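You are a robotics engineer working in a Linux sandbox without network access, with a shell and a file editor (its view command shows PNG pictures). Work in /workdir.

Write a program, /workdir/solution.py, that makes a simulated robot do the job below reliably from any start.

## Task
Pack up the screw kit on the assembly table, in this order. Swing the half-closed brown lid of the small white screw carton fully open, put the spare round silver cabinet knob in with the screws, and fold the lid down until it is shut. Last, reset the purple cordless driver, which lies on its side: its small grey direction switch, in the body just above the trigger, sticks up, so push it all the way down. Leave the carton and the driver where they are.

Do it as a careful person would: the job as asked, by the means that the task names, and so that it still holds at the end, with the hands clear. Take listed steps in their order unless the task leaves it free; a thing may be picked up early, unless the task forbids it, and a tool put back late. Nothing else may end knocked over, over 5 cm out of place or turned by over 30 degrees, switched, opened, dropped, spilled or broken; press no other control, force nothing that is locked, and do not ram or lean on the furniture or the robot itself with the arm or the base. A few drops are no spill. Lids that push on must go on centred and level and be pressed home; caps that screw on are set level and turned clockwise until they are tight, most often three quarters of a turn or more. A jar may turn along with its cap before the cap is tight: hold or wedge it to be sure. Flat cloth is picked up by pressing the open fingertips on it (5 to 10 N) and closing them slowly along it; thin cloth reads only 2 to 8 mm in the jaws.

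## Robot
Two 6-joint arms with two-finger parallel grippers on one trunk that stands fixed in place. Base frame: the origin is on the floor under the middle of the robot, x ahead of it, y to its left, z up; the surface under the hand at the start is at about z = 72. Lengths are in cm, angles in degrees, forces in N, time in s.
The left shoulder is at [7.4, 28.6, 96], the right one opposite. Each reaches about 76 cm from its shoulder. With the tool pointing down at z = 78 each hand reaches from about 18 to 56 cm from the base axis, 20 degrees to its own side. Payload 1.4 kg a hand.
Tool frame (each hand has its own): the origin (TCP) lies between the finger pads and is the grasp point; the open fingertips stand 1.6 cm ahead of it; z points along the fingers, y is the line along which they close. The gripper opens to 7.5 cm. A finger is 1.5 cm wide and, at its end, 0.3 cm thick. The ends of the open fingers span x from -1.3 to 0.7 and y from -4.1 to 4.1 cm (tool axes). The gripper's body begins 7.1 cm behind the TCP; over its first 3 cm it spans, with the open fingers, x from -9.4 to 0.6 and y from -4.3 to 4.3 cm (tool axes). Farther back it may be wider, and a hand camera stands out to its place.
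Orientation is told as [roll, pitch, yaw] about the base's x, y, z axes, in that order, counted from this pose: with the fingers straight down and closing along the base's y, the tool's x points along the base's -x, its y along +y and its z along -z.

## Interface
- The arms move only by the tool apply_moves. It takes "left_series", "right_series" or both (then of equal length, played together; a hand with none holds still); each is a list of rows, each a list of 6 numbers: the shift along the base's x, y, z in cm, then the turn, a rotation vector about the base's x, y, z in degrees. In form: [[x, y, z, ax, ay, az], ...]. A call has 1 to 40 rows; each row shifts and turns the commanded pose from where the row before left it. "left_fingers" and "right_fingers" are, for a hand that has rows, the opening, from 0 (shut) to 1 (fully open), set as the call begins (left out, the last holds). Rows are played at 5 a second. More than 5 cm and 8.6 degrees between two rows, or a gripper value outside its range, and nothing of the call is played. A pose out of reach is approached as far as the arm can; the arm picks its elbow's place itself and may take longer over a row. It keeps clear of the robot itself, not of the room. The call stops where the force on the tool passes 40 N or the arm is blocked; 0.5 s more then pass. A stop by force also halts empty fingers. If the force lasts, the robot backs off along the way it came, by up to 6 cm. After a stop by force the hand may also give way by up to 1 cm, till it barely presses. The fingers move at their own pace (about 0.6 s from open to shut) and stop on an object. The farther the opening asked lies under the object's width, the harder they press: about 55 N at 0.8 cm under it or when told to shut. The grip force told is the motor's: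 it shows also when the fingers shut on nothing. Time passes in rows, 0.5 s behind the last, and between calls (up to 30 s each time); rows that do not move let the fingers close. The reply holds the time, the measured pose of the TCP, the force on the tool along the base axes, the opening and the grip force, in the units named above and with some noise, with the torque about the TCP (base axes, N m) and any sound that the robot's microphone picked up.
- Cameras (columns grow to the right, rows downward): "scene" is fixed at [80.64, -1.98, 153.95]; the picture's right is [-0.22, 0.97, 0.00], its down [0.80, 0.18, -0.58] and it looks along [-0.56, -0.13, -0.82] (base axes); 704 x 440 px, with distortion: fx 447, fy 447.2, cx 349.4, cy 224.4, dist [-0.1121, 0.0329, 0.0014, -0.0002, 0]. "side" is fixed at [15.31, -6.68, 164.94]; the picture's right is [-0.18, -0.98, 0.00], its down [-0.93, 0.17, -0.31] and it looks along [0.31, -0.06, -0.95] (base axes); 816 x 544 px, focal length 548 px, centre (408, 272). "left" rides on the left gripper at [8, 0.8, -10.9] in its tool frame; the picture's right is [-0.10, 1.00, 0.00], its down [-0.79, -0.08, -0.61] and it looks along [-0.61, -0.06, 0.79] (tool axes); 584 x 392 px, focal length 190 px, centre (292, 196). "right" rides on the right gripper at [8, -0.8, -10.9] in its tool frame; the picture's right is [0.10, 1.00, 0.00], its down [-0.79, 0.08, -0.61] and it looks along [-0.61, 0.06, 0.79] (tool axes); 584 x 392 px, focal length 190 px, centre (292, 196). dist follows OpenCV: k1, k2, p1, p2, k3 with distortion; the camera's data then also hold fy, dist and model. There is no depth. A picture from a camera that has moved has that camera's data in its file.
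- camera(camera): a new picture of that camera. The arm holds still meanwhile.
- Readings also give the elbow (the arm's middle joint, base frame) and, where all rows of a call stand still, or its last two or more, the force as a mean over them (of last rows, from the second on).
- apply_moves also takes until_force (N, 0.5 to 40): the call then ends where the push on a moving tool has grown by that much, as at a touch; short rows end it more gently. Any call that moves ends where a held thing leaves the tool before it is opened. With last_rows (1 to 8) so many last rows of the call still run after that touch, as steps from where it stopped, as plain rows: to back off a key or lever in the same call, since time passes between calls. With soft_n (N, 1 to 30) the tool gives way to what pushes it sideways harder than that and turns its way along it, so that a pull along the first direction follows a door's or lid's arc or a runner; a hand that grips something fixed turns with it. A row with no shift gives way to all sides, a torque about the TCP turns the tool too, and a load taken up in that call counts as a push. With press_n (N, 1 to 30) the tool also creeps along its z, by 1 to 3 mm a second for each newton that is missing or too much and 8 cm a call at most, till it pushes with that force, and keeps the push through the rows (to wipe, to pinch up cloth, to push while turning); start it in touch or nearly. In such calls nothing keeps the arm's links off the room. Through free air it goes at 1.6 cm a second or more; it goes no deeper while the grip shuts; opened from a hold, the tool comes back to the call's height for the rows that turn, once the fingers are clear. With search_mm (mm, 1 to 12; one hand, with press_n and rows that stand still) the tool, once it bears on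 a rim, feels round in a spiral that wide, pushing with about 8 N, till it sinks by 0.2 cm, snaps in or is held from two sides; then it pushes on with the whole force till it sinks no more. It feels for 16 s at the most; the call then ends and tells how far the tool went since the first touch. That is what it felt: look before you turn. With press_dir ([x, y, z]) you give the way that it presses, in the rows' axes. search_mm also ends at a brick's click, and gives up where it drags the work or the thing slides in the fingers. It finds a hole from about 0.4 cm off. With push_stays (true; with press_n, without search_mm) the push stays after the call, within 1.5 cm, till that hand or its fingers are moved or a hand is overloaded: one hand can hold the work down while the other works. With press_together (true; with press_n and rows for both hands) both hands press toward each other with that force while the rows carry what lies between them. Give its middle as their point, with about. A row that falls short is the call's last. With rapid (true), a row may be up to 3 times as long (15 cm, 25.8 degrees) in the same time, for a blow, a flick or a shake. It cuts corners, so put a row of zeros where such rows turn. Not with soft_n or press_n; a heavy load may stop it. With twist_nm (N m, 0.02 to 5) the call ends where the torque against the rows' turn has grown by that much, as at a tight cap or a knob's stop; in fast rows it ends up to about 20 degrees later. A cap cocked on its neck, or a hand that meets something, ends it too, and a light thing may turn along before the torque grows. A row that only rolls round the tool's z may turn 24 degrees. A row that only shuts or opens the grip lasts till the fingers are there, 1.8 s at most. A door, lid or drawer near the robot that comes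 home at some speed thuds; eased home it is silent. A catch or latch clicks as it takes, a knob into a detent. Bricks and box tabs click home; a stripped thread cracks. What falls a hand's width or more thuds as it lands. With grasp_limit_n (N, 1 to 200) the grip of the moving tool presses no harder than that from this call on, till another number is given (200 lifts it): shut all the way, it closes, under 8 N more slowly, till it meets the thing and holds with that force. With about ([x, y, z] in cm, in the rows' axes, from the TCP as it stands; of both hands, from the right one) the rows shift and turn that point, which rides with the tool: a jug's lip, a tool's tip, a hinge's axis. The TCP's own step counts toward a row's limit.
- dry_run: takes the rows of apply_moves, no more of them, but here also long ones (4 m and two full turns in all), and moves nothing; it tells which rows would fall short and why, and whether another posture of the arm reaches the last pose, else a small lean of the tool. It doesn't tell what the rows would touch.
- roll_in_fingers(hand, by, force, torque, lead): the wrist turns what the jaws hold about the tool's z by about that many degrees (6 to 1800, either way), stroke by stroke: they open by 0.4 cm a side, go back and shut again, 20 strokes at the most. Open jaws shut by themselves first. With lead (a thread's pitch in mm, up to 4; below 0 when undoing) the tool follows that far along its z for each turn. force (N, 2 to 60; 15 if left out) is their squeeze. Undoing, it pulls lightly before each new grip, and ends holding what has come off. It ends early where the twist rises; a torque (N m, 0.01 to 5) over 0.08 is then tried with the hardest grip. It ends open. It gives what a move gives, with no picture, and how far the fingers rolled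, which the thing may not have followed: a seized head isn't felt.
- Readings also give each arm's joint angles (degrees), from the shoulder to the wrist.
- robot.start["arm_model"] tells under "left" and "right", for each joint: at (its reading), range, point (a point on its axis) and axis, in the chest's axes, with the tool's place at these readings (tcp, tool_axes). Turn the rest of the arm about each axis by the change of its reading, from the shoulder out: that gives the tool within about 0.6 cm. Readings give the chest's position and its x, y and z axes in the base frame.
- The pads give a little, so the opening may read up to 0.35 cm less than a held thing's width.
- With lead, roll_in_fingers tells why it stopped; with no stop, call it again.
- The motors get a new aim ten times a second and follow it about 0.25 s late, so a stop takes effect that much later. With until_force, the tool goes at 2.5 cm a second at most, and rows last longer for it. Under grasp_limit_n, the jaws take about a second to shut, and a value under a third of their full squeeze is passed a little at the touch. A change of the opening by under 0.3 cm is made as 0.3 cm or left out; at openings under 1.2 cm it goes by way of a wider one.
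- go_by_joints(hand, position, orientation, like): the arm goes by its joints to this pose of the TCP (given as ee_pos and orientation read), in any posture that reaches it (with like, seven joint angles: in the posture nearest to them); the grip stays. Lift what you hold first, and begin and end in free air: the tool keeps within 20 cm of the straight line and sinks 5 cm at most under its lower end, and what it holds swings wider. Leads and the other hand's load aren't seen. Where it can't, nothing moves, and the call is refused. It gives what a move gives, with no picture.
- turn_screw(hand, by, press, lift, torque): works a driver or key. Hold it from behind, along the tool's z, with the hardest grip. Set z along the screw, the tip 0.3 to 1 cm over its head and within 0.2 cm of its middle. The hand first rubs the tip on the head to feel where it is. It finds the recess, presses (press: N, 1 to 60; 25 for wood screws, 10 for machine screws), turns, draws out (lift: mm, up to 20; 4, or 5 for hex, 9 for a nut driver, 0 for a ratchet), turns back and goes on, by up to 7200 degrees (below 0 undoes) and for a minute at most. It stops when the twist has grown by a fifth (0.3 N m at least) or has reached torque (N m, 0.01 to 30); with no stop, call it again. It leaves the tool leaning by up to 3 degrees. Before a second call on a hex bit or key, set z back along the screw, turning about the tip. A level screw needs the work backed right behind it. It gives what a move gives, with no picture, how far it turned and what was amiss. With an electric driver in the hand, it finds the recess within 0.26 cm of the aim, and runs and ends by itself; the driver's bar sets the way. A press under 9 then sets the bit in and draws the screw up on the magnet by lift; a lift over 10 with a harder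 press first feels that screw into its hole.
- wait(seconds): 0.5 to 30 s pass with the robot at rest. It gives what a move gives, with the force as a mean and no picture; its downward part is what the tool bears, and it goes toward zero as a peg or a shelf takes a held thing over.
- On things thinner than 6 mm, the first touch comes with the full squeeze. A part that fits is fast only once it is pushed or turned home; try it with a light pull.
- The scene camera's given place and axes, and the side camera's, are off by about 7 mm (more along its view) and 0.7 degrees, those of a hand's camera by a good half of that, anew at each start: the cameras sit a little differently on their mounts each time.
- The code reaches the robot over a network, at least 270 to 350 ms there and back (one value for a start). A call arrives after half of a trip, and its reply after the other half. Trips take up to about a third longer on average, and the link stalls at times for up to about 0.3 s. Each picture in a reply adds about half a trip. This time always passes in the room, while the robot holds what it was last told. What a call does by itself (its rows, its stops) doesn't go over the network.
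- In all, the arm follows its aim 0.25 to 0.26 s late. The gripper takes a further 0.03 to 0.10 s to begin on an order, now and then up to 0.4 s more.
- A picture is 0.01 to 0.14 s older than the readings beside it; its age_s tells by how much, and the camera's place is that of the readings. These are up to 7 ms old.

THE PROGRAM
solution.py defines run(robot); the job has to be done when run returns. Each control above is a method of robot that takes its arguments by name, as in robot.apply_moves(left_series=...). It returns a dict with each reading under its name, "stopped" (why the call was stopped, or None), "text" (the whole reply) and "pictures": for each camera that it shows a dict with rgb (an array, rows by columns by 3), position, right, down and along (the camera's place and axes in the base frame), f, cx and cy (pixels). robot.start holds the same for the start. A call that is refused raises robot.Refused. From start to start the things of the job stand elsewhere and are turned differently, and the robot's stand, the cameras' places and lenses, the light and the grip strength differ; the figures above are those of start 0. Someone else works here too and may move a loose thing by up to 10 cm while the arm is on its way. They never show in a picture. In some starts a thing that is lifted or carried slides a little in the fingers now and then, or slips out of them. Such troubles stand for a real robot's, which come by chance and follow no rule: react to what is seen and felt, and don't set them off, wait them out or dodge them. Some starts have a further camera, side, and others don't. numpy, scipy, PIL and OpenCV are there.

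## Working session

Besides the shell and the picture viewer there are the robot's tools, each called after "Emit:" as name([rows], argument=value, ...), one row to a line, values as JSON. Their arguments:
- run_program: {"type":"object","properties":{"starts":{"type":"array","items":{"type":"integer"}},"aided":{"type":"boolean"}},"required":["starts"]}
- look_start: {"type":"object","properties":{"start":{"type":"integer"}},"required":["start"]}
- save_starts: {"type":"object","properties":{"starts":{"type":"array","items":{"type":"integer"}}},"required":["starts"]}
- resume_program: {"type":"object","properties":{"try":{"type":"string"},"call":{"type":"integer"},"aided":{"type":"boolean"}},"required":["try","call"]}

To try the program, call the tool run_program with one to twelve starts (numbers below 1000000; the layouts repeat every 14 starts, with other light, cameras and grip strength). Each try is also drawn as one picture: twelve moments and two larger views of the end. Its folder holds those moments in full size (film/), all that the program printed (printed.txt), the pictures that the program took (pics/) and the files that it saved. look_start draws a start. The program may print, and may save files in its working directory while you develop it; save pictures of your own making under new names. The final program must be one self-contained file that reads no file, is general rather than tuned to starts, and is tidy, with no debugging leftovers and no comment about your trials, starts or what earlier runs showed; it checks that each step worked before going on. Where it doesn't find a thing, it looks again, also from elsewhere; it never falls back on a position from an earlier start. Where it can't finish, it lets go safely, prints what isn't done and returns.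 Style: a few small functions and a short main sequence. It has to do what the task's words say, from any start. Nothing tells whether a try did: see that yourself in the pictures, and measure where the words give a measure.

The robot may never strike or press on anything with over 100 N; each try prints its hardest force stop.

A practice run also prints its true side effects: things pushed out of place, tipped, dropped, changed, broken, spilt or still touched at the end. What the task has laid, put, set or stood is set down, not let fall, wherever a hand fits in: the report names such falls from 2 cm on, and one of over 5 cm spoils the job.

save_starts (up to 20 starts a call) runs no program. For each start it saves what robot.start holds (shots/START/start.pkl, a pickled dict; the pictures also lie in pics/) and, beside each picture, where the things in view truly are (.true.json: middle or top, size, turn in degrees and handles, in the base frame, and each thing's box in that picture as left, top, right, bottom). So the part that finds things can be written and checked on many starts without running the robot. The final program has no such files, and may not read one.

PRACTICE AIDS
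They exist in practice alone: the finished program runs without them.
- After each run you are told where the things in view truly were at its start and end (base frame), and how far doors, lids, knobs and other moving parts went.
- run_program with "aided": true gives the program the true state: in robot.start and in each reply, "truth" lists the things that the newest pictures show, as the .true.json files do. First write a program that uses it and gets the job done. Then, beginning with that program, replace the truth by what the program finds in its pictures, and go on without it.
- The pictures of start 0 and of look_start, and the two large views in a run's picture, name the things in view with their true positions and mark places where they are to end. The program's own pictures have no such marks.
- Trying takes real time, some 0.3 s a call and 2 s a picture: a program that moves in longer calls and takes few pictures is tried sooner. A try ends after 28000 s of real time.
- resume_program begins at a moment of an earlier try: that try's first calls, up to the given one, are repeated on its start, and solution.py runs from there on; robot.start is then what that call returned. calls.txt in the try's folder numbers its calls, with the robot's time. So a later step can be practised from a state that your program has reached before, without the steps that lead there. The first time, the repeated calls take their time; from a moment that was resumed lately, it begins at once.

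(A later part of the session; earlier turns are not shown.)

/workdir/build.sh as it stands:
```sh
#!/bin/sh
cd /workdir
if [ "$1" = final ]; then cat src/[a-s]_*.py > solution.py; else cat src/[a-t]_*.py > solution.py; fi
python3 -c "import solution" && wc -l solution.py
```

```bash
cd /workdir; cat src/h_steps.py; 
```

```text
# ---------------------------------------------------------------- the lid

LID_BEHIND = 152  # Beyond this angle no finger gets behind the lid.


def sweeping(bench, target):
    """The course on which the shut fingers get behind the lid and push it round to an angle."""
    carton = bench.carton.pose
    now, sign = carton[4], 1 if target == LID_OPEN else -1
    arc = np.linspace(now - 22 * sign, target, 4 + int(abs(target - now) / 15))
    # While the lid overhangs the fingers they rise with its edge, or they would drag the carton.
    # When it is open they keep nearer to the hinge, or they would lift it again by its flap.
    overhang = sign * polar(arc)[1]
    radii = 7.7 + 1.3 * np.maximum(overhang, 0) ** 2 + 0.7 * (sign > 0) * np.minimum(overhang, 0)
    way = [(12.5, now - 26 * sign), (9.7, now - 26 * sign), *zip(radii, arc)]
    pushing = about(Z, carton[3]) @ X * -sign

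    def course(arm):
        axes = arm.attitudes(carton[:3])
        merit = -(norm(axes[:, :2, 2] - 0.3 * pushing[:2]) / 0.4) ** 2
        merit += 3 * np.minimum(axes[:, :, 0] @ pushing + 0.3, 0)
        stages = []
        for at, (radius, angle) in enumerate(way):
            lid = now if at == 0 else np.clip(angle + 45 * sign, 0, LID_OPEN)
            stages.append(Stage(on_arc(carton, radius, angle) - lowest_corner(axes), axes,
                                balls(0, 0 if at == 0 else 2.5), bench.parts_with_lid(lid)))
        clear = stages[-1].tip + 4 * Z - 2 * axes[:, :, 2] - 1.5 * (sign > 0) * pushing
        return merit, stages + [stages[-1]._replace(tip=clear)]
    return course


def sweep_lid(bench, target, depth=0.0):
    """Push the lid round to an angle, aiming some depth lower at the end. Returns its angle as seen."""
    what = "push the lid round"
    arm, poses = bench.plan(sweeping(bench, target), what)
    bench.inspect(arm, bench.carton, poses[0][1])
    arm, poses = bench.plan(sweeping(bench, target), what, arm)
    (first, axes), (last, _), (clear, _) = poses[0], poses[-2], poses[-1]
    bench.go(arm, (first - 2 * axes[:, 2], axes), 0)
    arm.settle(poses[0], 0.5)
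    if arm.move(poses[1:-3] + [(last + 2 * Z, axes)], 1.2) and arm.move([(last + 0.8 * Z, axes)], 0.6):
        arm.move([(last - depth * Z, axes)], 0.4, rest=2)
    arm.withdraw(0.4 * (clear - last), 0.6 * (clear - last))
    return bench.lid_angle(arm, target)


def pinching(bench):
    """The course on which the fingers take the open lid by its flap and swing it partly up."""
    carton = bench.carton.pose
    side, lean, along, end, lag = grid((0, 180), range(-50, 51, 5), (-3, 0, 3), (120, 128, 136, 144), (0, 6, 12)).T
    hinge = about(Z, carton[3]) @ Y

    def pose(share, back=0.0):
        angle = carton[4] + share * (end - carton[4])
        swing = about(hinge, 180 - angle + lag * (1 - 2 * share))
        upright = about(Z, carton[3] + 90) @ about(Y, lean) @ about(Z, side) @ DOWN
        axes = swing @ upright
        lowest = (swing @ lowest_corner(upright)[..., None])[..., 0]
        return on_arc(carton, FLAP_RADIUS, angle - 4, along) - lowest - back * axes[:, :, 2], axes

    def course(arm):
        around = bench.parts(bench.carton) + stand(BOX, carton)
        stages = [Stage(*pose(0, 3.5), balls(3.5), bench.parts()), Stage(*pose(0), balls(3.5, 2.5), bench.parts())]
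        stages += [Stage(*pose(share), balls(0), around) for share in (0.2, 0.4, 0.6, 0.8, 1)]
        merit = -(lean / 35) ** 2 - abs(along) / 10 - ((end - 120) / 16) ** 2 - (lag / 9) ** 2
        return merit, stages + [Stage(*pose(1, 3.5), balls(3), around)]
    return course


def raise_lid(bench):
    """Swing the open lid up far enough for a finger to get behind it."""
    what = "take the lid by its flap"
    arm, poses = bench.plan(pinching(bench), what)
    bench.inspect(arm, bench.carton, poses[0][1])
    arm, poses = bench.plan(pinching(bench), what, arm)
    bench.go(arm, poses[0], 3.5)
    arm.move([((poses[0][0] + poses[1][0]) / 2, poses[1][1])], 1)
    arm.settle(poses[1], 0.3, 2)
    arm.grip(0, 5)
    arm.move(poses[2:-1], 1)
    arm.grip(3)
    arm.withdraw(poses[-1][0] - poses[-2][0] + Z)
    if bench.lid_angle(arm, 130) > LID_BEHIND:
        raise Trouble("the lid did not come up with the fingers")


def push_lid_home(bench, target):
    """Push the lid to one end of its travel, again and harder until it is there or goes no farther."""
    short = np.inf
    for depth in (0.7, 1.1, 1.5):
        before, short = short, abs(sweep_lid(bench, target, depth) - target)
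        if short < (7 if target == LID_OPEN else 4) or before - 1.5 < short < 9:
            bench.carton.pose[4] = target
            return
    raise Trouble("the lid does not go all the way")


def half_shut_lid(bench):
    """Bring the lid to where it overhangs no part of the table."""
    if bench.carton.pose[4] > LID_BEHIND:
        raise_lid(bench)
    if bench.carton.pose[4] > 80:
        sweep_lid(bench, 55)


def open_lid(bench):
    """Open the lid, having first moved the knob from where the lid would hide it or bar the way."""
    if bench.knob.pose is None and bench.search(bench.knob):
        half_shut_lid(bench)
        bench.find(bench.knob)
    if knob_under_lid(bench):
        half_shut_lid(bench)
        move_knob_aside(bench)
    if bench.carton.pose[4] < LID_OPEN - 7:
        push_lid_home(bench, LID_OPEN)


def shut_lid(bench):
    if bench.carton.pose[4] > LID_BEHIND:
        raise_lid(bench)
    push_lid_home(bench, 0)


# ---------------------------------------------------------------- the knob

GRASP_GAP = 5.2
WIDER_THAN_SCREWS = 0.95


def grasping(knob, parts, like=None):
    """The course on which open fingers come down round the knob: its stem if upright, else its head."""
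    lying = 45 < knob[4] < 135
    head, stem = knob_parts(knob)[0].corners.mean(0), about(Z, knob[3]) @ X * lying
    spot = np.r_[head[:2], knob[2] + (0.6 if lying else 1.55)]

    def course(arm):
        axes = arm.attitudes(spot)
        axes = axes[np.abs(axes[:, 2, 1]) < 0.4]
        tips = spot - axes @ [-0.35, 0, -1] * [1, 1, 0] - lowest_corner(axes) * Z
        hover = tips - 5 * axes[:, :, 2]
        eyes = hover + axes @ CAMERA
        merit = -(axes[:, 2, 1] / 0.16) ** 2 - slant(axes[:, :, 2]) / 30 - (slant(spot - eyes) / 40) ** 2
        merit += np.minimum(clearance(tips, axes, BODY, CLUTTER), 0) - 4 * (axes[:, :, 1] @ stem) ** 2
        covered = sum(hidden(point, eyes, parts) for point in spot + lathe(Z, 0, (0, 2.2))[::4])
        merit -= np.where(covered > 2, np.inf, 1.5 * covered)
        if like is not None:
            merit -= angle_between(axes, like) / 10
        hand, things = balls(GRASP_GAP), except_for(parts, "table")
        return merit, [Stage(hover, axes, hand, parts), Stage((hover + tips) / 2, axes, hand, parts),
                       Stage(tips, axes, balls(GRASP_GAP, 2.5), parts), Stage(tips, axes, hand, things)]
    return course


def knob_under_lid(bench):
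    """Whether the knob is much harder to take with the lid open than with it half shut."""
    def ease(angle):
        way = plan(bench.arms, grasping(bench.knob.pose, bench.parts_with_lid(angle, bench.knob)))
        return way[0] if way else -99
    return ease(LID_OPEN) < ease(45) - (8 if bench.carton.pose[4] > LID_BEHIND else 3.5)


def check_hold(arm):
    if arm.gap < 0.6:
        raise Trouble("the knob is not in the fingers")


def see_neighbours(bench, arm, like):
    """The fixed cameras are some way off, so the hand itself has to see what stands near the knob."""
    for thing in (bench.carton, bench.driver):
        near = min(part.distance(bench.knob.pose[:3] + 2 * Z) for part in thing.parts) < 8
        if (near and not thing.seen_by_hand) or not bench.hand_cameras[arm.name].learnt:
            bench.look(arm.name, bench.knob, bench.inspect(arm, thing, like).view)


def hover_over_knob(bench):
    """Bring a hand over the knob until it sees it where expected. Returns the arm and its way down."""
    knob = bench.knob

    def way(arm=None, like=None):
        return bench.plan(grasping(knob.pose, bench.parts(knob), like), "take the knob", arm)

    for _ in range(4):
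        arm, poses = way()
        see_neighbours(bench, arm, poses[0][1])
        poses = way(arm)[1]
        for _ in range(3):
            bench.go(arm, poses[0], GRASP_GAP)
            before, axes = knob.pose, poses[0][1]
            if not bench.look(arm.name, knob):
                if bench.search(knob):
                    knob.pose = None
                    raise Trouble("the knob is gone from its place")
                break
            if norm(knob.pose[:2] - before[:2]) > 4:
                break
            poses = way(arm, axes)[1]
            if angle_between(poses[0][1], axes) < 8 and norm(poses[0][0] - arm.pose[0]) < 1.8:
                return arm, poses
    raise Trouble("the knob does not stay in its place")


def pick_knob(bench):
    """Take the knob off the table. Returns the arm that holds it."""
    arm, poses = hover_over_knob(bench)
    arm.settle(poses[1], 0.3, 3)
    arm.settle(poses[2], 0.25, 3)
    arm.grip(0)
    check_hold(arm)
    tip, axes = arm.taken_at = arm.pose
    arm.held = (middle_of(bench.knob.parts) - tip) @ axes
    arm.move([(tip + 1.5 * Z, axes), (poses[0][0] + Z, axes)], 1)
    check_hold(arm)
    return arm


def set_down(bench, arm, poses):
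    """Carry the knob to the first pose, lower it through the others, let go and draw back."""
    bench.go(arm, poses[0])
    arm.settle(poses[0], 0.5, 2)
    for pose in poses[1:]:
        check_hold(arm)
        arm.move([pose], 0.8, rest=1)
    arm.settle(poses[-1], 0.8, 1, leeway=1.4)  # The knob may come to rest on the screws.
    check_hold(arm)
    tip, axes = arm.pose
    arm.grip(max(arm.gap + 1, 3.6))
    bench.knob.pose = np.r_[(tip + axes @ arm.held)[:2], bench.knob.pose[2:]]
    arm.held = None
    arm.withdraw(poses[0][0] - poses[-1][0] + Z)


def laying(bench, view):
    """The course on which the held knob is set down, as it was taken, on bare table clear of the lid."""
    spots = bench.knob.pose[:3] + grid(range(-16, 17, 2), range(-16, 17, 2), [0])
    around = lathe(Z, 0, (0, 2), (0, 4), (0, 6))
    bare = sample(view.colours["table"], view.project(spots[:, None] + around)).mean(1)
    parts = except_for(bench.parts(bench.knob) + bench.parts_with_lid(LID_OPEN, bench.knob), "table")
    room = np.min([part.distance(spots + 6 * Z) for part in parts], axis=0)

    def course(arm):
        tip, axes = arm.taken_at
        swing = about(Z, arm.azimuth(spots) - arm.azimuth(tip))
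        tips, axes = spots + swing @ (tip - bench.knob.pose[:3]), swing @ axes
        merit = 6 * bare + np.minimum(room, 7) / 2 - norm(spots - tip) / 10
        merit -= np.maximum(norm(spots - arm.base - TABLE * Z) - 55, 0) / 4
        hand = np.r_[balls(GRASP_GAP), [[*arm.held, 3]]]
        return merit, [Stage(tips - back * axes[:, :, 2] + 0.1 * Z, axes, hand, parts) for back in (5, 1.5, 0)]
    return course


def move_knob_aside(bench):
    bench.park()
    view = bench.view("scene")
    arm = pick_knob(bench)
    set_down(bench, arm, bench.plan(laying(bench, view), "set the knob aside", arm)[1])
    if not bench.look(arm.name, bench.knob):
        bench.find(bench.knob)


def placing(bench):
    """The course on which the held knob goes straight down into the carton."""
    carton = bench.carton.pose
    walls = except_for(bench.parts(bench.knob), "floor", "table")

    def course(arm):
        axes, hand = arm.attitudes(carton[:3]), np.r_[balls(4), [[*arm.held, 1.8]]]
        local = (hand[:, :3] - arm.held) @ np.swapaxes(axes, -1, -2) @ about(Z, carton[3]) + 2.6 * Z
        radii = np.where(local[..., 2] - hand[:, 3] < 8, hand[:, 3], -99)[..., None]
        middle = ((local + radii).max(1) + (local - radii).min(1)) / 2 * [1, 1, 0]
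        tips = on_thing(carton, 2.6 * Z - middle) - axes @ arm.held
        merit = -slant(axes[:, :, 2]) / 30 - angle_between(axes, arm.pose[1]) / 90
        return merit, [Stage(tips + up * Z, axes, hand, walls) for up in (9.5, 5, 1.5, 0)]
    return course


def knob_packed(bench):
    """Whether a look into the carton, with one hand or the other, shows the knob."""
    def steep(eyes):
        return -slant(middle_of(bench.carton.parts[:5]) - eyes) / 3
    for arm in sorted(bench.arms, key=lambda arm: norm(arm.pose[0] - bench.carton.pose[:3])):
        if plan([arm], viewing(middle_of(bench.carton.parts), 15, bench.parts())):
            view = bench.inspect(arm, bench.carton, telling=steep).view
            if bench.carton.contents(view) > WIDER_THAN_SCREWS:
                return True
    return False


def pack_knob(bench):
    if bench.knob.pose is None and bench.carton.pose[4] > 100 and knob_packed(bench):
        return
    if bench.knob.pose is None or bench.carton.pose[4] < LID_BEHIND or knob_under_lid(bench):
        open_lid(bench)
    arm, what = pick_knob(bench), "reach into the carton"
    bench.go(arm, bench.plan(placing(bench), what, arm)[1][0])
    check_hold(arm)
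    if not bench.look(arm.name, bench.carton):
        bench.inspect(arm, bench.carton)
    set_down(bench, arm, bench.plan(placing(bench), what, arm)[1])
    bench.knob.pose = None
    if not knob_packed(bench) and not bench.search(bench.knob):
        raise Trouble("the knob has landed outside the carton")


# ---------------------------------------------------------------- the switch

# Where on the switch each press aims, and how hard it bears.
PRESSES = [((0, 0), 11), ((-0.25, -0.25), 16), ((0.25, 0.1), 16), ((0, -0.5), 22), ((-0.3, 0.3), 22), ((0, 0), 30)]


def pressing(bench, aim, like=None):
    """The course on which the shut fingers come down on the switch, their straight side to the motor."""
    driver, parts = bench.driver.pose, bench.parts()
    spot, to_motor = on_thing(driver, SWITCH_FLUSH + [*aim, 0]), about(Z, driver[3]) @ Y
    beside = except_for(parts, "switch", "neck", "handle")

    def course(arm):
        axes = arm.attitudes(spot)
        real = bench.hand_cameras[arm.name].twist @ axes
        dip, bank = -real[:, 2, 0], -real[:, 2, 1]
        tips = spot - 0.75 * real[:, :, 0] - np.clip(bank, -0.2, 0.2)[:, None] * real[:, :, 1]
        merit = 10 * (real[:, :, 0] @ to_motor - 1) - ((dip - 0.12) / 0.1) ** 2 - (bank / 0.25) ** 2
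        if like is not None:
            merit -= angle_between(axes, like) / 10
        return merit, [Stage(tips + 5 * Z, axes, balls(OPENING), parts),
                       Stage(tips + 2 * Z, axes, balls(0, 4), beside), Stage(tips, axes, balls(0, 6), beside)]
    return course


def switch_height(bench, arm):
    """Hover over the switch and see how far it sticks up."""
    for _ in range(3):
        hover = bench.plan(pressing(bench, (0, 0)), "press the switch", arm)[1][0]
        bench.go(arm, hover, OPENING)
        before, sighting = bench.driver.pose, bench.look(arm.name, bench.driver)
        if not sighting:
            bench.inspect(arm, bench.driver)
        elif norm(sighting.pose[:2] - before[:2]) < 2:
            return bench.driver.switch_height(sighting.view)
    raise Trouble("the switch cannot be made out")


def reset_switch(bench):
    arm, poses = bench.plan(pressing(bench, (0, 0)), "press the switch")
    bench.inspect(arm, bench.driver, poses[0][1])
    switch_height(bench, arm)
    for aim, force in PRESSES:
        flush = bench.plan(pressing(bench, aim, arm.pose[1]), "press the switch", arm)[1][-1]
        arm.grip(0)
        arm.bear_down(flush, force)
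        arm.withdraw(4 * Z)
        if switch_height(bench, arm) < 0.05:
            return
    raise Trouble("the switch does not go all the way down")


# ---------------------------------------------------------------- the job

def let_go(bench):
    """Put back whatever a hand holds, and take both hands out of the way."""
    for arm in bench.arms:
        if arm.pose[0][2] < TABLE + 11:
            arm.move([(arm.pose[0] + min(TABLE + 11 - arm.pose[0][2], 6) * Z, arm.pose[1])])
        if arm.loaded and arm.gap > 0.6:
            tip, axes = arm.taken_at
            set_down(bench, arm, [(tip - back * axes[:, 2], axes) for back in (5, 1.5, 0)])
        elif arm.loaded:
            arm.held = bench.knob.pose = None
    bench.park()


def survey(bench):
    bench.find(*bench.things)
    bench.carton.lid_known = True


def attempt(bench, step, tries=8):
    """Do a step; after a trouble let go, look at the table anew and begin it again."""
    for number in range(tries):
        try:
            if number:
                let_go(bench)
                bench.look_anew()
            step(bench)
            return True
        except Exception as trouble:  # Whatever goes wrong, the hands still have to let go and clear.
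            print(f"Trouble: {trouble}.")
    return False


def run(robot):
    bench = Bench(robot)
    to_do = {"find the things": survey, "open the lid": open_lid,
             "put the knob in": pack_knob, "shut the lid": shut_lid, "reset the switch": reset_switch}
    for name, step in list(to_do.items()):
        if not attempt(bench, step):
            break
        del to_do[name]
    attempt(bench, let_go, 1)
    print("Not done: " + ", ".join(to_do) + "." if to_do else "All done.")
```

```bash
cd /workdir; ./build.sh; sed -n 1,60p src/t_dbg.py
```

```text
1579 solution.py


import pickle, time, traceback
np.set_printoptions(precision=2, suppress=True, linewidth=160)
LOG, MOVES = [], []
TRUTH = {}
_print, _LINES = print, []


def print(*a):
    line = ' '.join(map(str, a))
    _LINES.append(line)
    if any(k in line for k in ('rouble', 'TROUBLE', 'STOP', 'done', 'aside', 'pressed', 'contents')):
        _print(line)


def _truth(reply):
    T = {t['name']: t for t in reply.get('truth', [])}
    TRUTH.clear()
    if 'open screw carton' in T:
        c = T['open screw carton']
        TRUTH['carton'] = np.array([*c['centre'][:2], 72, c['yaw'] + 180, T.get('carton lid', {}).get('now', np.nan)])
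    if 'cabinet knob' in T:
        c = T['cabinet knob']
        TRUTH['knob'] = np.array([*c['centre'][:2], c['foot_top_z'][0], 0, c['tilt']])
    if 'cordless driver direction switch' in T:
        c = T['cordless driver direction switch']
        TRUTH['driver'] = np.array([*c['centre'][:2], 72, -18, c['now']])


class _Robot:
    def __init__(self, robot):
        self._r = robot

    def __getattr__(self, name):
        return getattr(self._r, name)

    def camera(self, camera):
        r = self._r.camera(camera=camera)
        e = dict(r)
        e['tag'] = _STEP[-1]
        b = _BENCH[0]
        for arm in b.arms:
            if arm.name == camera:
                e['pose'], e['gap'], e['loaded'] = arm.pose, arm.gap, arm.loaded
                e['twist'], e['wobble'] = b.hand_cameras[camera].twist, 2. if b.hand_cameras[camera].learnt else 3.
        e['known'] = {t.name: None if t.pose is None else t.pose.copy() for t in b.things}
        e['lid_known'] = b.carton.lid_known
        LOG.append(e)
        _truth(r)
        return r


_STEP, _BENCH = ['find'], []
_init, _look, _play, _route = Bench.__init__, Bench.look, Arm.play, Arm.route


def _new_init(self, robot):
    _BENCH.append(self)
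    if _OLD:
```

Emit:
run_program(starts=[339,316,340,321,342,347,302], aided=true)

```text
start 339: the program ran to its end; ended at 250 s after 90 calls; force stops 0; side effects: none; picture: runs/041_start339/film.png
truly, at the start (base frame, cm): carton lid middle [43.0, -12.1, 83.1], turned to 39.8 degrees (shut 0.0, open 170.0); cabinet knob middle [60.2, 17.1, 73.3], turned -13.0 degrees; open screw carton middle [42.9, -12.9, 75.7], turned 83.0 degrees; cordless driver direction switch middle [62.2, -16.0, 75.5], slid to 0.8 (shut 0.0, open 0.8); carcass screw middle [38.5, -13.7, 72.8], turned 89.0 degrees; carcass screw middle [40.7, -13.5, 72.8], turned 85.0 degrees; carcass screw middle [42.9, -11.6, 72.8], turned 81.0 degrees; carcass screw middle [44.9, -14.1, 72.8], turned 88.0 degrees; carcass screw middle [47.4, -12.6, 72.8], turned 90.0 degrees; battery pack middle [59.0, -29.8, 75.7], turned -18.0 degrees
truly, at the end (base frame, cm): carton lid middle [43.4, -14.3, 79.6], turned to -0.0 degrees (shut 0.0, open 170.0); cabinet knob middle [44.2, -16.9, 73.7], turned -17.0 degrees; open screw carton middle [43.4, -13.8, 75.7], turned 89.0 degrees; cordless driver direction switch middle [62.2, -16.1, 74.7], slid to -0.0 (shut 0.0, open 0.8)
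truly, parts that move: carton lid turns from 0 (shut) to 170 (open) degrees: 39.8 at the start, -0 to 170 on the way, -0 at the end; cordless driver direction switch slides from 0 (shut) to 8 (open) mm: 8 at the start, -0 to 8 on the way, -0 at the end; cordless driver trigger slides from 0 (shut) to 8 (open) mm: -0 at the start, -0 to -0 on the way, -0 at the end; battery release button turns from 0 (shut) to 10 (open) degrees: -0 at the start, -0 to -0 on the way, -0 at the end; cordless driver chuck turns from 0 (shut) to 360 (open) degrees: -0 at the start, -0 to -0 on the way, -0 at the end
   contents 1.13
   pressed [-0.03  0.07 -0.18] [-2. -1. 12.]
All done.

start 316: the program ran to its end; ended at 219 s after 80 calls; force stops 0; side effects: none; picture: runs/041_start316/film.png
truly, at the start (base frame, cm): carton lid middle [37.4, -3.4, 83.1], turned to 39.8 degrees (shut 0.0, open 170.0); cabinet knob middle [60.7, -2.7, 73.3], turned 149.0 degrees; open screw carton middle [37.7, -4.1, 75.7], turned 114.0 degrees; cordless driver direction switch middle [62.2, -16.0, 75.5], slid to 0.8 (shut 0.0, open 0.8); carcass screw middle [34.3, -7.1, 72.8], turned 121.0 degrees; carcass screw middle [36.2, -5.7, 72.8], turned 116.0 degrees; carcass screw middle [37.0, -2.9, 72.8], turned 112.0 degrees; carcass screw middle [40.0, -4.1, 72.8], turned 120.0 degrees; battery pack middle [59.0, -29.7, 75.7], turned -18.0 degrees; cordless driver middle [63.5, -19.2, 75.2], turned -18.0 degrees; cordless driver trigger middle [64.4, -18.3, 75.1], slid to -0.0 (shut 0.0, open 0.8)
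truly, at the end (base frame, cm): carton lid middle [38.4, -5.1, 79.6], turned to -0.0 degrees (shut 0.0, open 170.0); cabinet knob middle [37.1, -5.4, 74.2], turned 150.0 degrees; open screw carton middle [38.1, -4.7, 75.7], turned 118.0 degrees; cordless driver direction switch middle [62.2, -16.0, 74.7], slid to -0.0 (shut 0.0, open 0.8)
truly, parts that move: carton lid turns from 0 (shut) to 170 (open) degrees: 39.8 at the start, -0 to 170 on the way, -0 at the end; cordless driver direction switch slides from 0 (shut) to 8 (open) mm: 8 at the start, -0 to 8 on the way, -0 at the end; cordless driver trigger slides from 0 (shut) to 8 (open) mm: -0 at the start, -0 to -0 on the way, -0 at the end; battery release button turns from 0 (shut) to 10 (open) degrees: -0 at the start, -0 to -0 on the way, -0 at the end; cordless driver chuck turns from 0 (shut) to 360 (open) degrees: -0 at the start, -0 to -0 on the way, -0 at the end
   contents 1.56
   pressed [ 0.12  0.08 -0.2 ] [ 1.  0. 13.]
All done.

start 340: the program ran to its end; ended at 235 s after 94 calls; force stops 0; side effects: none; picture: runs/041_start340/film.png
truly, at the start (base frame, cm): carton lid middle [40.6, 1.4, 83.1], turned to 39.8 degrees (shut 0.0, open 170.0); cabinet knob middle [48.4, 13.1, 73.3], turned -68.0 degrees; open screw carton middle [40.2, 0.7, 75.7], turned 61.0 degrees; cordless driver direction switch middle [62.2, -16.0, 75.5], slid to 0.8 (shut 0.0, open 0.8); carcass screw middle [35.8, 1.6, 72.8], turned 68.0 degrees; carcass screw middle [38.0, 1.0, 72.8], turned 63.0 degrees; carcass screw middle [40.7, 2.0, 72.8], turned 59.0 degrees; carcass screw middle [41.6, -1.1, 72.8], turned 67.0 degrees; carcass screw middle [44.5, -0.6, 72.8], turned 68.0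 degrees
truly, at the end (base frame, cm): carton lid middle [40.3, -0.1, 79.6], turned to -0.0 degrees (shut 0.0, open 170.0); cabinet knob middle [40.0, -0.2, 74.3], turned -55.0 degrees; open screw carton middle [40.5, 0.3, 75.7], turned 63.0 degrees; cordless driver direction switch middle [62.2, -16.0, 74.7], slid to -0.0 (shut 0.0, open 0.8)
truly, parts that move: carton lid turns from 0 (shut) to 170 (open) degrees: 39.8 at the start, -0 to 170 on the way, -0 at the end; cordless driver direction switch slides from 0 (shut) to 8 (open) mm: 8 at the start, -0 to 8 on the way, -0 at the end; cordless driver trigger slides from 0 (shut) to 8 (open) mm: -0 at the start, -0 to -0 on the way, -0 at the end; cordless driver chuck turns from 0 (shut) to 360 (open) degrees: -0 at the start, -0 to -0 on the way, -0 at the end; battery release button turns from 0 (shut) to 10 (open) degrees: -0 at the start, -0 to -0 on the way, -0 at the end
move_knob_aside 11.8
   contents 1.34
   pressed [ 0.22  0.11 -0.02] [-1. -0. 13.]
All done.

start 321: the program ran to its end; ended at 205 s after 78 calls; force stops 0; side effects: none; picture: runs/041_start321/film.png
truly, at the start (base frame, cm): carton lid middle [35.6, 1.6, 83.1], turned to 39.8 degrees (shut 0.0, open 170.0); cabinet knob middle [58.8, 6.2, 73.3], turned -127.0 degrees; open screw carton middle [35.1, 1.0, 75.7], turned 53.0 degrees; cordless driver direction switch middle [62.2, -21.0, 75.5], slid to 0.8 (shut 0.0, open 0.8); carcass screw middle [30.9, 2.5, 72.8], turned 59.0 degrees; carcass screw middle [32.9, 1.6, 72.8], turned 55.0 degrees; carcass screw middle [35.8, 2.2, 72.8], turned 51.0 degrees; carcass screw middle [36.2, -1.0, 72.8], turned 59.0 degrees; carcass screw middle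 [39.1, -0.9, 72.8], turned 60.0 degrees; cordless driver middle [63.5, -24.2, 75.2], turned -18.0 degrees; battery pack middle [59.0, -34.7, 75.7], turned -18.0 degrees; cordless driver trigger middle [64.4, -23.3, 75.1], slid to -0.0 (shut 0.0, open 0.8)
truly, at the end (base frame, cm): carton lid middle [34.8, 0.5, 79.6], turned to -0.0 degrees (shut 0.0, open 170.0); cabinet knob middle [35.1, -0.8, 73.7], turned -164.0 degrees; open screw carton middle [35.1, 0.8, 75.7], turned 56.0 degrees
truly, parts that move: carton lid turns from 0 (shut) to 170 (open) degrees: 39.8 at the start, -0 to 170 on the way, -0 at the end; cordless driver direction switch slides from 0 (shut) to 8 (open) mm: 8 at the start, -0 to 8 on the way, -0 at the end; cordless driver trigger slides from 0 (shut) to 8 (open) mm: -0 at the start, -0 to -0 on the way, -0 at the end; cordless driver chuck turns from 0 (shut) to 360 (open) degrees: -0 at the start, -0 to -0 on the way, -0 at the end; battery release button turns from 0 (shut) to 10 (open) degrees: -0 at the start, -0 to -0 on the way, -0 at the end
   contents 1.34
   pressed [-0.08 -0.01 -0.15] [ 4.  0. 11.]
All done.

start 342: the program ran to its end; ended at 226 s after 82 calls; force stops 0; side effects: none; picture: runs/041_start342/film.png
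truly, at the start (base frame, cm): carton lid middle [41.9, 11.8, 83.1], turned to 39.8 degrees (shut 0.0, open 170.0); cabinet knob middle [63.7, -2.5, 73.3], turned -17.0 degrees; open screw carton middle [41.6, 12.5, 75.7], turned -65.0 degrees; cordless driver direction switch middle [62.2, -16.0, 75.5], slid to 0.8 (shut 0.0, open 0.8); carcass screw middle [38.0, 9.8, 72.8], turned -57.0 degrees; carcass screw middle [39.3, 12.5, 72.8], turned -59.0 degrees; carcass screw middle [43.1, 14.2, 72.8], turned -63.0 degrees; battery pack middle [59.0, -29.7, 75.7], turned -18.0 degrees; cordless driver middle [63.5, -19.2, 75.2], turned -18.0 degrees; carcass screw middle [44.9, 15.6, 72.8], turned -58.0 degrees; cordless driver trigger middle [64.4, -18.3, 75.1], slid to -0.0 (shut 0.0, open 0.8)
truly, at the end (base frame, cm): carton lid middle [41.8, 13.1, 79.6], turned to -0.0 degrees (shut 0.0, open 170.0); cabinet knob middle [41.1, 14.8, 74.0], turned -14.0 degrees; open screw carton middle [41.9, 12.7, 75.7], turned -67.0 degrees; cordless driver direction switch middle [62.2, -16.0, 74.7], slid to -0.0 (shut 0.0, open 0.8)
truly, parts that move: carton lid turns from 0 (shut) to 170 (open) degrees: 39.8 at the start, -0 to 170 on the way, -0 at the end; cordless driver direction switch slides from 0 (shut) to 8 (open) mm: 8 at the start, -0 to 8 on the way, -0 at the end; cordless driver trigger slides from 0 (shut) to 8 (open) mm: -0 at the start, -0 to -0 on the way, -0 at the end; cordless driver chuck turns from 0 (shut) to 360 (open) degrees: -0 at the start, -0 to -0 on the way, -0 at the end; battery release button turns from 0 (shut) to 10 (open) degrees: -0 at the start, -0 to -0 on the way, -0 at the end
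   contents 1.52
   pressed [ 0.02  0.06 -0.22] [ 1. -0. 13.]
All done.

start 347: the program ran to its end; ended at 227 s after 83 calls; force stops 0; side effects: none; picture: runs/041_start347/film.png
truly, at the start (base frame, cm): carton lid middle [44.9, -11.9, 83.1], turned to 39.8 degrees (shut 0.0, open 170.0); cabinet knob middle [46.5, 8.3, 73.3], turned 146.0 degrees; open screw carton middle [44.1, -12.1, 75.7], turned 11.0 degrees; cordless driver direction switch middle [62.2, -16.0, 75.5], slid to 0.8 (shut 0.0, open 0.8); carcass screw middle [43.6, -14.3, 72.8], turned 17.0 degrees; carcass screw middle [41.9, -8.2, 72.8], turned 18.0 degrees; carcass screw middle [45.9, -16.2, 72.8], turned 19.0 degrees; carcass screw middle [45.4, -11.7, 72.8], turned 9.0 degrees; battery pack middle [59.0, -29.8, 75.7], turned -18.0 degrees
truly, at the end (base frame, cm): carton lid middle [43.2, -12.6, 79.6], turned to -0.0 degrees (shut 0.0, open 170.0); cabinet knob middle [44.9, -15.0, 73.7], turned 119.0 degrees; open screw carton middle [43.6, -12.5, 75.7], turned 12.0 degrees; cordless driver direction switch middle [62.1, -16.1, 74.7], slid to -0.0 (shut 0.0, open 0.8)
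truly, parts that move: carton lid turns from 0 (shut) to 170 (open) degrees: 39.8 at the start, -0 to 170 on the way, -0 at the end; cordless driver direction switch slides from 0 (shut) to 8 (open) mm: 8 at the start, -0 to 8 on the way, -0 at the end; cordless driver trigger slides from 0 (shut) to 8 (open) mm: -0 at the start, -0 to -0 on the way, -0 at the end; battery release button turns from 0 (shut) to 10 (open) degrees: -0 at the start, -0 to -0 on the way, -0 at the end; cordless driver chuck turns from 0 (shut) to 360 (open) degrees: -0 at the start, -0 to -0 on the way, -0 at the end
   contents 1.46
   pressed [ 0.02 -0.05 -0.12] [-0. -0. 12.]
All done.

start 302: the program ran to its end; ended at 262 s after 93 calls; force stops 0; side effects: none; picture: runs/041_start302/film.png
truly, at the start (base frame, cm): carton lid middle [37.4, -3.4, 83.1], turned to 39.8 degrees (shut 0.0, open 170.0); cabinet knob middle [60.7, -2.7, 73.3], turned 149.0 degrees; open screw carton middle [37.7, -4.1, 75.7], turned 114.0 degrees; cordless driver direction switch middle [62.2, -16.0, 75.5], slid to 0.8 (shut 0.0, open 0.8); carcass screw middle [34.3, -7.1, 72.8], turned 121.0 degrees; carcass screw middle [37.0, -2.9, 72.8], turned 112.0 degrees; carcass screw middle [36.2, -5.7, 72.8], turned 116.0 degrees; carcass screw middle [40.0, -4.1, 72.8], turned 120.0 degrees; battery pack middle [59.0, -29.7, 75.7], turned -18.0 degrees; cordless driver middle [63.5, -19.2, 75.2], turned -18.0 degrees; cordless driver trigger middle [64.4, -18.3, 75.1], slid to -0.0 (shut 0.0, open 0.8)
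truly, at the end (base frame, cm): carton lid middle [38.0, -4.5, 79.6], turned to -0.0 degrees (shut 0.0, open 170.0); cabinet knob middle [37.9, -5.1, 74.0], turned 110.0 degrees; open screw carton middle [37.7, -4.1, 75.7], turned 118.0 degrees; cordless driver direction switch middle [62.2, -16.0, 74.7], slid to -0.0 (shut 0.0, open 0.8)
truly, parts that move: carton lid turns from 0 (shut) to 170 (open) degrees: 39.8 at the start, -0 to 170 on the way, -0 at the end; cordless driver direction switch slides from 0 (shut) to 8 (open) mm: 8 at the start, -0 to 8 on the way, -0 at the end; cordless driver trigger slides from 0 (shut) to 8 (open) mm: -0 at the start, -0 to -0 on the way, -0 at the end; battery release button turns from 0 (shut) to 10 (open) degrees: -0 at the start, -0 to -0 on the way, -0 at the end; cordless driver chuck turns from 0 (shut) to 360 (open) degrees: -0 at the start, -0 to -0 on the way, -0 at the end
   contents 1.41
   pressed [ 0.11  0.02 -0.02] [-1. -1. 12.]
All done.
```

```bash
cd /workdir; ls runs | cut -c1-3 | uniq -c | tail -8; for d in runs/041_*; do echo $d; grep -ci trouble $d/printed.txt; done; cat runs/041_start302/debug.txt | cut -c1-200 | head -80
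```

```text
      7 030
      1 031
      6 032
      7 033
      7 034
      7 035
      8 036
      7 041
runs/041_start302
0
runs/041_start316
0
runs/041_start321
0
runs/041_start339
0
runs/041_start340
0
runs/041_start342
0
runs/041_start347
0
cameras ['scene', 'right', 'left', 'side']
  #1 scene carton [ 37.3  -2.7  71.6 294.4  39.5] c0.72 e0.84 err [-0.4  1.4 -0.4  0.4 -0.3]
  #1 scene driver [ 62.4 -15.3  71.5 342.1   0.8] c0.85 e0.79 err [ 0.2  0.7 -0.5  0.1  0. ]
  #1 scene knob [61.1 -1.9 72.   3.9 -0. ] c0.72 e0.85 err [ 0.4  0.8 -0.   3.9 -0. ]
sweep_lid 11.6
  #2 right carton [ 37.5  -3.9  72.2 292.9  39.5] c0.92 e0.95 err [-0.2  0.2  0.2 -1.1 -0.3]
  #3 right carton [ 37.8  -3.8  71.5 294.8 167.3] c0.80 e0.96 err [ 0.2 -0.  -0.5 -1.2 -2.7]
pack_knob 45.0
pick_knob 45.0
  #4 right driver [ 62.2 -16.5  71.7 340.4   0.8] c0.88 e0.91 err [ 0.  -0.5 -0.3 -1.6  0. ]
  #4 right knob [61.1 -2.8 71.9  3.9 -0. ] c0.65 e0.84 err [ 0.4 -0.1 -0.1  3.9 -0. ]
  #5 right knob [58.8  2.4 72.1  1.9 -0. ] c0.73 e0.84 err [-0.1 -0.3  0.1  1.9 -0. ]
  #6 left carton [ 37.3  -3.7  71.5 294.3 170. ] c0.82 e0.80 err [-0.3  0.1 -0.5 -1.7  0. ]
  #6 left knob [58.9  2.  72.   1.9  0. ] c0.73 e0.94 err [-0.  -0.7 -0.   1.9  0. ]
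  #7 left knob [59.1  2.7 71.8  1.7 -0. ] c0.78 e0.69 err [ 0.2  0.  -0.2  1.7 -0. ]
  #8 left carton [ 37.5  -3.5  72.1 294.8 170. ] c0.84 e0.89 err [-0.1  0.3  0.1 -1.2  0. ]
set_down 103.0
knob_packed 117.9
  #9 left carton [ 37.7  -2.8  71.2 294.7 170. ] c0.73 e0.84 err [ 0.1  1.  -0.8 -1.3 -0. ]
   contents 1.41
raise_lid 120.9
  #10 right carton [ 37.6  -3.9  71.5 295.  170. ] c0.82 e0.91 err [ 0.  -0.1 -0.5 -1.  -0. ]
  #11 right carton [ 37.9  -4.9  71.8 296.3 123.8] c0.86 e0.89 err [ 0.1 -0.8 -0.2 -1.7  1.9]
sweep_lid 161.3
  #12 left carton [ 37.6  -4.3  71.6 295.2 123.8] c0.66 e0.73 err [-0.2 -0.2 -0.4 -2.8  1.9]
  #13 left carton [ 37.3  -4.1  71.4 295.3   3.6] c0.81 e0.92 err [-0.4  0.  -0.6 -2.7  3.6]
reset_switch 208.1
  #14 right driver [ 62.4 -16.3  71.7 340.3   0.8] c0.88 e0.90 err [ 0.2 -0.3 -0.3 -1.7  0. ]
switch_height 224.0
  #15 right driver [ 62.3 -16.2  71.7 340.4   0.8] c0.86 e0.85 err [ 0.1 -0.2 -0.3 -1.6  0. ]
   height 0.7000000000000001 true 0.8
   pressed [ 0.11  0.02 -0.02] [-1. -1. 12.]
switch_height 251.3
  #16 right driver [ 62.3 -16.3  71.6 340.5   0.8] c0.89 e0.80 err [ 0.1 -0.3 -0.4 -1.5  0.8]
   height 0.0 true -0.0
let_go 253.1
All done.
```

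Emit:
run_program(starts=[310,369,301,363,319,300,337], aided=true)

```text
start 310: the program ran to its end; ended at 215 s after 81 calls; force stops 0; side effects: none; picture: runs/042_start310/film.png
truly, at the start (base frame, cm): carton lid middle [39.0, 1.0, 83.1], turned to 39.8 degrees (shut 0.0, open 170.0); cabinet knob middle [60.0, 14.6, 73.3], turned 123.0 degrees; open screw carton middle [38.8, 1.8, 75.7], turned -76.0 degrees; cordless driver direction switch middle [62.2, -16.0, 75.5], slid to 0.8 (shut 0.0, open 0.8); carcass screw middle [36.5, 2.3, 72.8], turned -70.0 degrees; carcass screw middle [40.6, 3.1, 72.8], turned -74.0 degrees; carcass screw middle [39.3, 0.6, 72.8], turned -78.0 degrees; carcass screw middle [42.6, 4.1, 72.8], turned -70.0 degrees; battery pack middle [59.0, -29.7, 75.7], turned -18.0 degrees; cordless driver middle [63.5, -19.2, 75.2], turned -18.0 degrees; cordless driver trigger middle [64.4, -18.3, 75.1], slid to -0.0 (shut 0.0, open 0.8)
truly, at the end (base frame, cm): carton lid middle [38.7, 2.1, 79.6], turned to -0.0 degrees (shut 0.0, open 170.0); cabinet knob middle [38.1, 1.4, 74.5], turned 164.0 degrees; open screw carton middle [38.8, 1.6, 75.7], turned -77.0 degrees; cordless driver direction switch middle [62.2, -16.0, 74.7], slid to -0.0 (shut 0.0, open 0.8)
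truly, parts that move: carton lid turns from 0 (shut) to 170 (open) degrees: 39.8 at the start, -0 to 170 on the way, -0 at the end; cordless driver direction switch slides from 0 (shut) to 8 (open) mm: 8 at the start, -0 to 8 on the way, -0 at the end; cordless driver trigger slides from 0 (shut) to 8 (open) mm: -0 at the start, -0 to -0 on the way, -0 at the end; battery release button turns from 0 (shut) to 10 (open) degrees: -0 at the start, -0 to -0 on the way, -0 at the end; cordless driver chuck turns from 0 (shut) to 360 (open) degrees: -0 at the start, -0 to -0 on the way, -0 at the end
   contents 1.41
   pressed [-0.06 -0.02 -0.18] [-2. -0. 12.]
All done.

start 369: the program ran to its end; ended at 254 s after 82 calls; force stops 0; side effects: none; picture: runs/042_start369/film.png
truly, at the start (base frame, cm): carton lid middle [45.6, -9.6, 83.1], turned to 39.8 degrees (shut 0.0, open 170.0); cabinet knob middle [57.6, 3.2, 73.3], turned -168.0 degrees; open screw carton middle [45.5, -10.4, 75.7], turned 84.0 degrees; cordless driver direction switch middle [62.2, -16.0, 75.5], slid to 0.8 (shut 0.0, open 0.8); carcass screw middle [41.1, -11.3, 72.8], turned 90.0 degrees; carcass screw middle [43.4, -11.0, 72.8], turned 86.0 degrees; carcass screw middle [45.5, -9.1, 72.8], turned 82.0 degrees; battery pack middle [59.0, -29.8, 75.7], turned -18.0 degrees; cordless driver middle [63.4, -19.2, 75.2], turned -18.0 degrees; battery release button middle [64.5, -31.8, 75.7], turned to -0.0 degrees (shut 0.0, open 10.0); cordless driver trigger middle [64.4, -18.4, 75.1], slid to -0.0 (shut 0.0, open 0.8)
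truly, at the end (base frame, cm): carton lid middle [45.2, -11.5, 79.6], turned to -0.0 degrees (shut 0.0, open 170.0); cabinet knob middle [48.7, -13.6, 73.7], turned 5.0 degrees; open screw carton middle [45.2, -11.0, 75.7], turned 83.0 degrees; cordless driver direction switch middle [62.2, -16.1, 74.7], slid to -0.0 (shut 0.0, open 0.8)
truly, parts that move: carton lid turns from 0 (shut) to 170 (open) degrees: 39.8 at the start, -0 to 170 on the way, -0 at the end; cordless driver direction switch slides from 0 (shut) to 8 (open) mm: 8 at the start, -0 to 8 on the way, -0 at the end; battery release button turns from 0 (shut) to 10 (open) degrees: -0 at the start, -0 to -0 on the way, -0 at the end; cordless driver trigger slides from 0 (shut) to 8 (open) mm: -0 at the start, -0 to -0 on the way, -0 at the end; cordless driver chuck turns from 0 (shut) to 360 (open) degrees: -0 at the start, -0 to -0 on the way, -0 at the end
   contents 1.40
   pressed [ 0.11  0.12 -0.09] [ 2.  0. 12.]
All done.

start 301: the program ran to its end; ended at 238 s after 88 calls; force stops 0; side effects: none; picture: runs/042_start301/film.png
truly, at the start (base frame, cm): carton lid middle [42.7, -10.4, 83.1], turned to 39.8 degrees (shut 0.0, open 170.0); cabinet knob middle [55.2, -8.5, 73.3], turned 69.0 degrees; open screw carton middle [43.1, -9.7, 75.7], turned -119.0 degrees; cordless driver direction switch middle [62.2, -21.0, 75.5], slid to 0.8 (shut 0.0, open 0.8); carcass screw middle [41.7, -7.8, 72.8], turned -113.0 degrees; carcass screw middle [42.6, -11.0, 72.8], turned -121.0 degrees; battery pack middle [59.0, -34.8, 75.7], turned -18.0 degrees; cordless driver middle [63.4, -24.2, 75.2], turned -18.0 degrees; battery release button middle [64.5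, -36.8, 75.7], turned to -0.0 degrees (shut 0.0, open 10.0); cordless driver trigger middle [64.4, -23.4, 75.1], slid to -0.0 (shut 0.0, open 0.8)
truly, at the end (base frame, cm): carton lid middle [43.3, -9.4, 79.6], turned to -0.0 degrees (shut 0.0, open 170.0); cabinet knob middle [41.8, -10.4, 74.2], turned 54.0 degrees; open screw carton middle [43.1, -9.8, 75.7], turned -123.0 degrees; cordless driver direction switch middle [62.2, -21.1, 74.7], slid to -0.0 (shut 0.0, open 0.8)
truly, parts that move: carton lid turns from 0 (shut) to 170 (open) degrees: 39.8 at the start, -0 to 170 on the way, -0 at the end; cordless driver direction switch slides from 0 (shut) to 8 (open) mm: 8 at the start, -0 to 8 on the way, -0 at the end; battery release button turns from 0 (shut) to 10 (open) degrees: -0 at the start, -0 to -0 on the way, -0 at the end; cordless driver trigger slides from 0 (shut) to 8 (open) mm: -0 at the start, -0 to -0 on the way, -0 at the end; cordless driver chuck turns from 0 (shut) to 360 (open) degrees: -0 at the start, -0 to -0 on the way, -0 at the end
   contents 1.34
   pressed [-0.03  0.06 -0.14] [ 1.  0. 13.]
All done.

start 363: the program ran to its end; ended at 203 s after 79 calls; force stops 0; side effects: none; picture: runs/042_start363/film.png
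truly, at the start (base frame, cm): carton lid middle [35.6, 1.6, 83.1], turned to 39.8 degrees (shut 0.0, open 170.0); cabinet knob middle [58.8, 6.2, 73.3], turned -127.0 degrees; open screw carton middle [35.1, 1.0, 75.7], turned 53.0 degrees; cordless driver direction switch middle [62.2, -21.0, 75.5], slid to 0.8 (shut 0.0, open 0.8); carcass screw middle [30.9, 2.5, 72.8], turned 59.0 degrees; carcass screw middle [32.9, 1.6, 72.8], turned 55.0 degrees; carcass screw middle [35.8, 2.2, 72.8], turned 51.0 degrees; carcass screw middle [36.2, -1.0, 72.8], turned 59.0 degrees; carcass screw middle [39.1, -0.9, 72.8], turned 60.0 degrees; cordless driver middle [63.5, -24.2, 75.2], turned -18.0 degrees; battery pack middle [59.0, -34.7, 75.7], turned -18.0 degrees; cordless driver trigger middle [64.4, -23.3, 75.1], slid to -0.0 (shut 0.0, open 0.8)
truly, at the end (base frame, cm): carton lid middle [34.7, 0.5, 79.6], turned to -0.0 degrees (shut 0.0, open 170.0); cabinet knob middle [35.3, -0.4, 74.0], turned -168.0 degrees; open screw carton middle [35.0, 0.9, 75.7], turned 54.0 degrees; cordless driver direction switch middle [62.2, -21.0, 74.7], slid to -0.0 (shut 0.0, open 0.8)
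truly, parts that move: carton lid turns from 0 (shut) to 170 (open) degrees: 39.8 at the start, -0 to 170 on the way, -0 at the end; cordless driver direction switch slides from 0 (shut) to 8 (open) mm: 8 at the start, -0 to 8 on the way, -0 at the end; cordless driver trigger slides from 0 (shut) to 8 (open) mm: -0 at the start, -0 to -0 on the way, -0 at the end; cordless driver chuck turns from 0 (shut) to 360 (open) degrees: -0 at the start, -0 to -0 on the way, -0 at the end; battery release button turns from 0 (shut) to 10 (open) degrees: -0 at the start, -0 to -0 on the way, -0 at the end
   contents 1.44
   pressed [ 0.1   0.01 -0.16] [ 0.  1. 13.]
All done.

start 319: the program ran to its end; ended at 211 s after 82 calls; force stops 0; side effects: none; picture: runs/042_start319/film.png
truly, at the start (base frame, cm): carton lid middle [44.9, -11.9, 83.1], turned to 39.8 degrees (shut 0.0, open 170.0); cabinet knob middle [46.5, 8.3, 73.3], turned 146.0 degrees; open screw carton middle [44.1, -12.1, 75.7], turned 11.0 degrees; cordless driver direction switch middle [62.2, -16.0, 75.5], slid to 0.8 (shut 0.0, open 0.8); carcass screw middle [42.8, -10.2, 72.8], turned 13.0 degrees; carcass screw middle [41.9, -8.2, 72.8], turned 18.0 degrees; carcass screw middle [45.9, -16.2, 72.8], turned 19.0 degrees; carcass screw middle [45.4, -11.6, 72.8], turned 9.0 degrees; battery pack middle [59.0, -29.7, 75.7], turned -18.0 degrees; cordless driver middle [63.5, -19.2, 75.2], turned -18.0 degrees; cordless driver trigger middle [64.4, -18.3, 75.1], slid to -0.0 (shut 0.0, open 0.8)
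truly, at the end (base frame, cm): carton lid middle [41.7, -12.8, 79.6], turned to -0.0 degrees (shut 0.0, open 170.0); cabinet knob middle [41.4, -16.6, 73.7], turned 102.0 degrees; open screw carton middle [42.2, -12.7, 75.7], turned 12.0 degrees; cordless driver direction switch middle [62.2, -16.0, 74.7], slid to -0.0 (shut 0.0, open 0.8)
truly, parts that move: carton lid turns from 0 (shut) to 170 (open) degrees: 39.8 at the start, -0 to 170 on the way, -0 at the end; cordless driver direction switch slides from 0 (shut) to 8 (open) mm: 8 at the start, -0 to 8 on the way, -0 at the end; cordless driver trigger slides from 0 (shut) to 8 (open) mm: -0 at the start, -0 to -0 on the way, -0 at the end; battery release button turns from 0 (shut) to 10 (open) degrees: -0 at the start, -0 to -0 on the way, -0 at the end; cordless driver chuck turns from 0 (shut) to 360 (open) degrees: -0 at the start, -0 to -0 on the way, -0 at the end
   contents 1.52
   pressed [-0.03 -0.08 -0.04] [ 0.  0. 12.]
All done.

start 300: the program ran to its end; ended at 237 s after 83 calls; force stops 0; side effects: none; picture: runs/042_start300/film.png
truly, at the start (base frame, cm): carton lid middle [41.9, 11.8, 83.1], turned to 39.8 degrees (shut 0.0, open 170.0); cabinet knob middle [63.7, -2.5, 73.3], turned -17.0 degrees; open screw carton middle [41.6, 12.5, 75.7], turned -65.0 degrees; cordless driver direction switch middle [62.2, -16.0, 75.5], slid to 0.8 (shut 0.0, open 0.8); carcass screw middle [38.0, 9.8, 72.8], turned -57.0 degrees; carcass screw middle [39.3, 12.5, 72.8], turned -59.0 degrees; carcass screw middle [42.3, 11.4, 72.8], turned -67.0 degrees
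truly, at the end (base frame, cm): carton lid middle [41.7, 13.0, 79.6], turned to -0.0 degrees (shut 0.0, open 170.0); cabinet knob middle [40.5, 12.4, 74.1], turned -7.0 degrees; open screw carton middle [41.9, 12.6, 75.7], turned -67.0 degrees; cordless driver direction switch middle [62.2, -16.0, 74.7], slid to -0.0 (shut 0.0, open 0.8)
truly, parts that move: carton lid turns from 0 (shut) to 170 (open) degrees: 39.8 at the start, -0 to 170 on the way, -0 at the end; cordless driver direction switch slides from 0 (shut) to 8 (open) mm: 8 at the start, -0 to 8 on the way, -0 at the end; cordless driver trigger slides from 0 (shut) to 8 (open) mm: -0 at the start, -0 to -0 on the way, -0 at the end; cordless driver chuck turns from 0 (shut) to 360 (open) degrees: -0 at the start, -0 to -0 on the way, -0 at the end; battery release button turns from 0 (shut) to 10 (open) degrees: -0 at the start, -0 to -0 on the way, -0 at the end
   contents 1.34
   pressed [-0.    0.11 -0.21] [ 2.  0. 13.]
All done.

start 337: the program ran to its end; ended at 218 s after 82 calls; force stops 0; side effects: none; picture: runs/042_start337/film.png
truly, at the start (base frame, cm): carton lid middle [51.9, 4.5, 83.1], turned to 39.8 degrees (shut 0.0, open 170.0); cabinet knob middle [69.2, -0.9, 73.3], turned -121.0 degrees; open screw carton middle [51.8, 3.7, 75.7], turned 80.0 degrees; cordless driver direction switch middle [67.2, -16.0, 75.5], slid to 0.8 (shut 0.0, open 0.8); carcass screw middle [47.4, 3.1, 72.8], turned 87.0 degrees; carcass screw middle [49.6, 3.2, 72.8], turned 82.0 degrees; battery pack middle [64.0, -29.7, 75.7], turned -18.0 degrees
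truly, at the end (base frame, cm): carton lid middle [51.8, 2.7, 79.6], turned to -0.0 degrees (shut 0.0, open 170.0); cabinet knob middle [55.3, 2.5, 74.1], turned -83.0 degrees; open screw carton middle [51.8, 3.2, 75.7], turned 82.0 degrees; cordless driver direction switch middle [67.3, -16.0, 74.7], slid to -0.0 (shut 0.0, open 0.8)
truly, parts that move: carton lid turns from 0 (shut) to 170 (open) degrees: 39.8 at the start, -0 to 170 on the way, -0 at the end; cordless driver direction switch slides from 0 (shut) to 8 (open) mm: 8 at the start, 0 to 8 on the way, -0 at the end; cordless driver trigger slides from 0 (shut) to 8 (open) mm: -0 at the start, -0 to -0 on the way, -0 at the end; battery release button turns from 0 (shut) to 10 (open) degrees: -0 at the start, -0 to -0 on the way, -0 at the end; cordless driver chuck turns from 0 (shut) to 360 (open) degrees: -0 at the start, -0 to -0 on the way, 0 at the end
   contents 1.34
   pressed [ 0.76  0.63 -0.01] [-2. -1. 11.]
All done.
```

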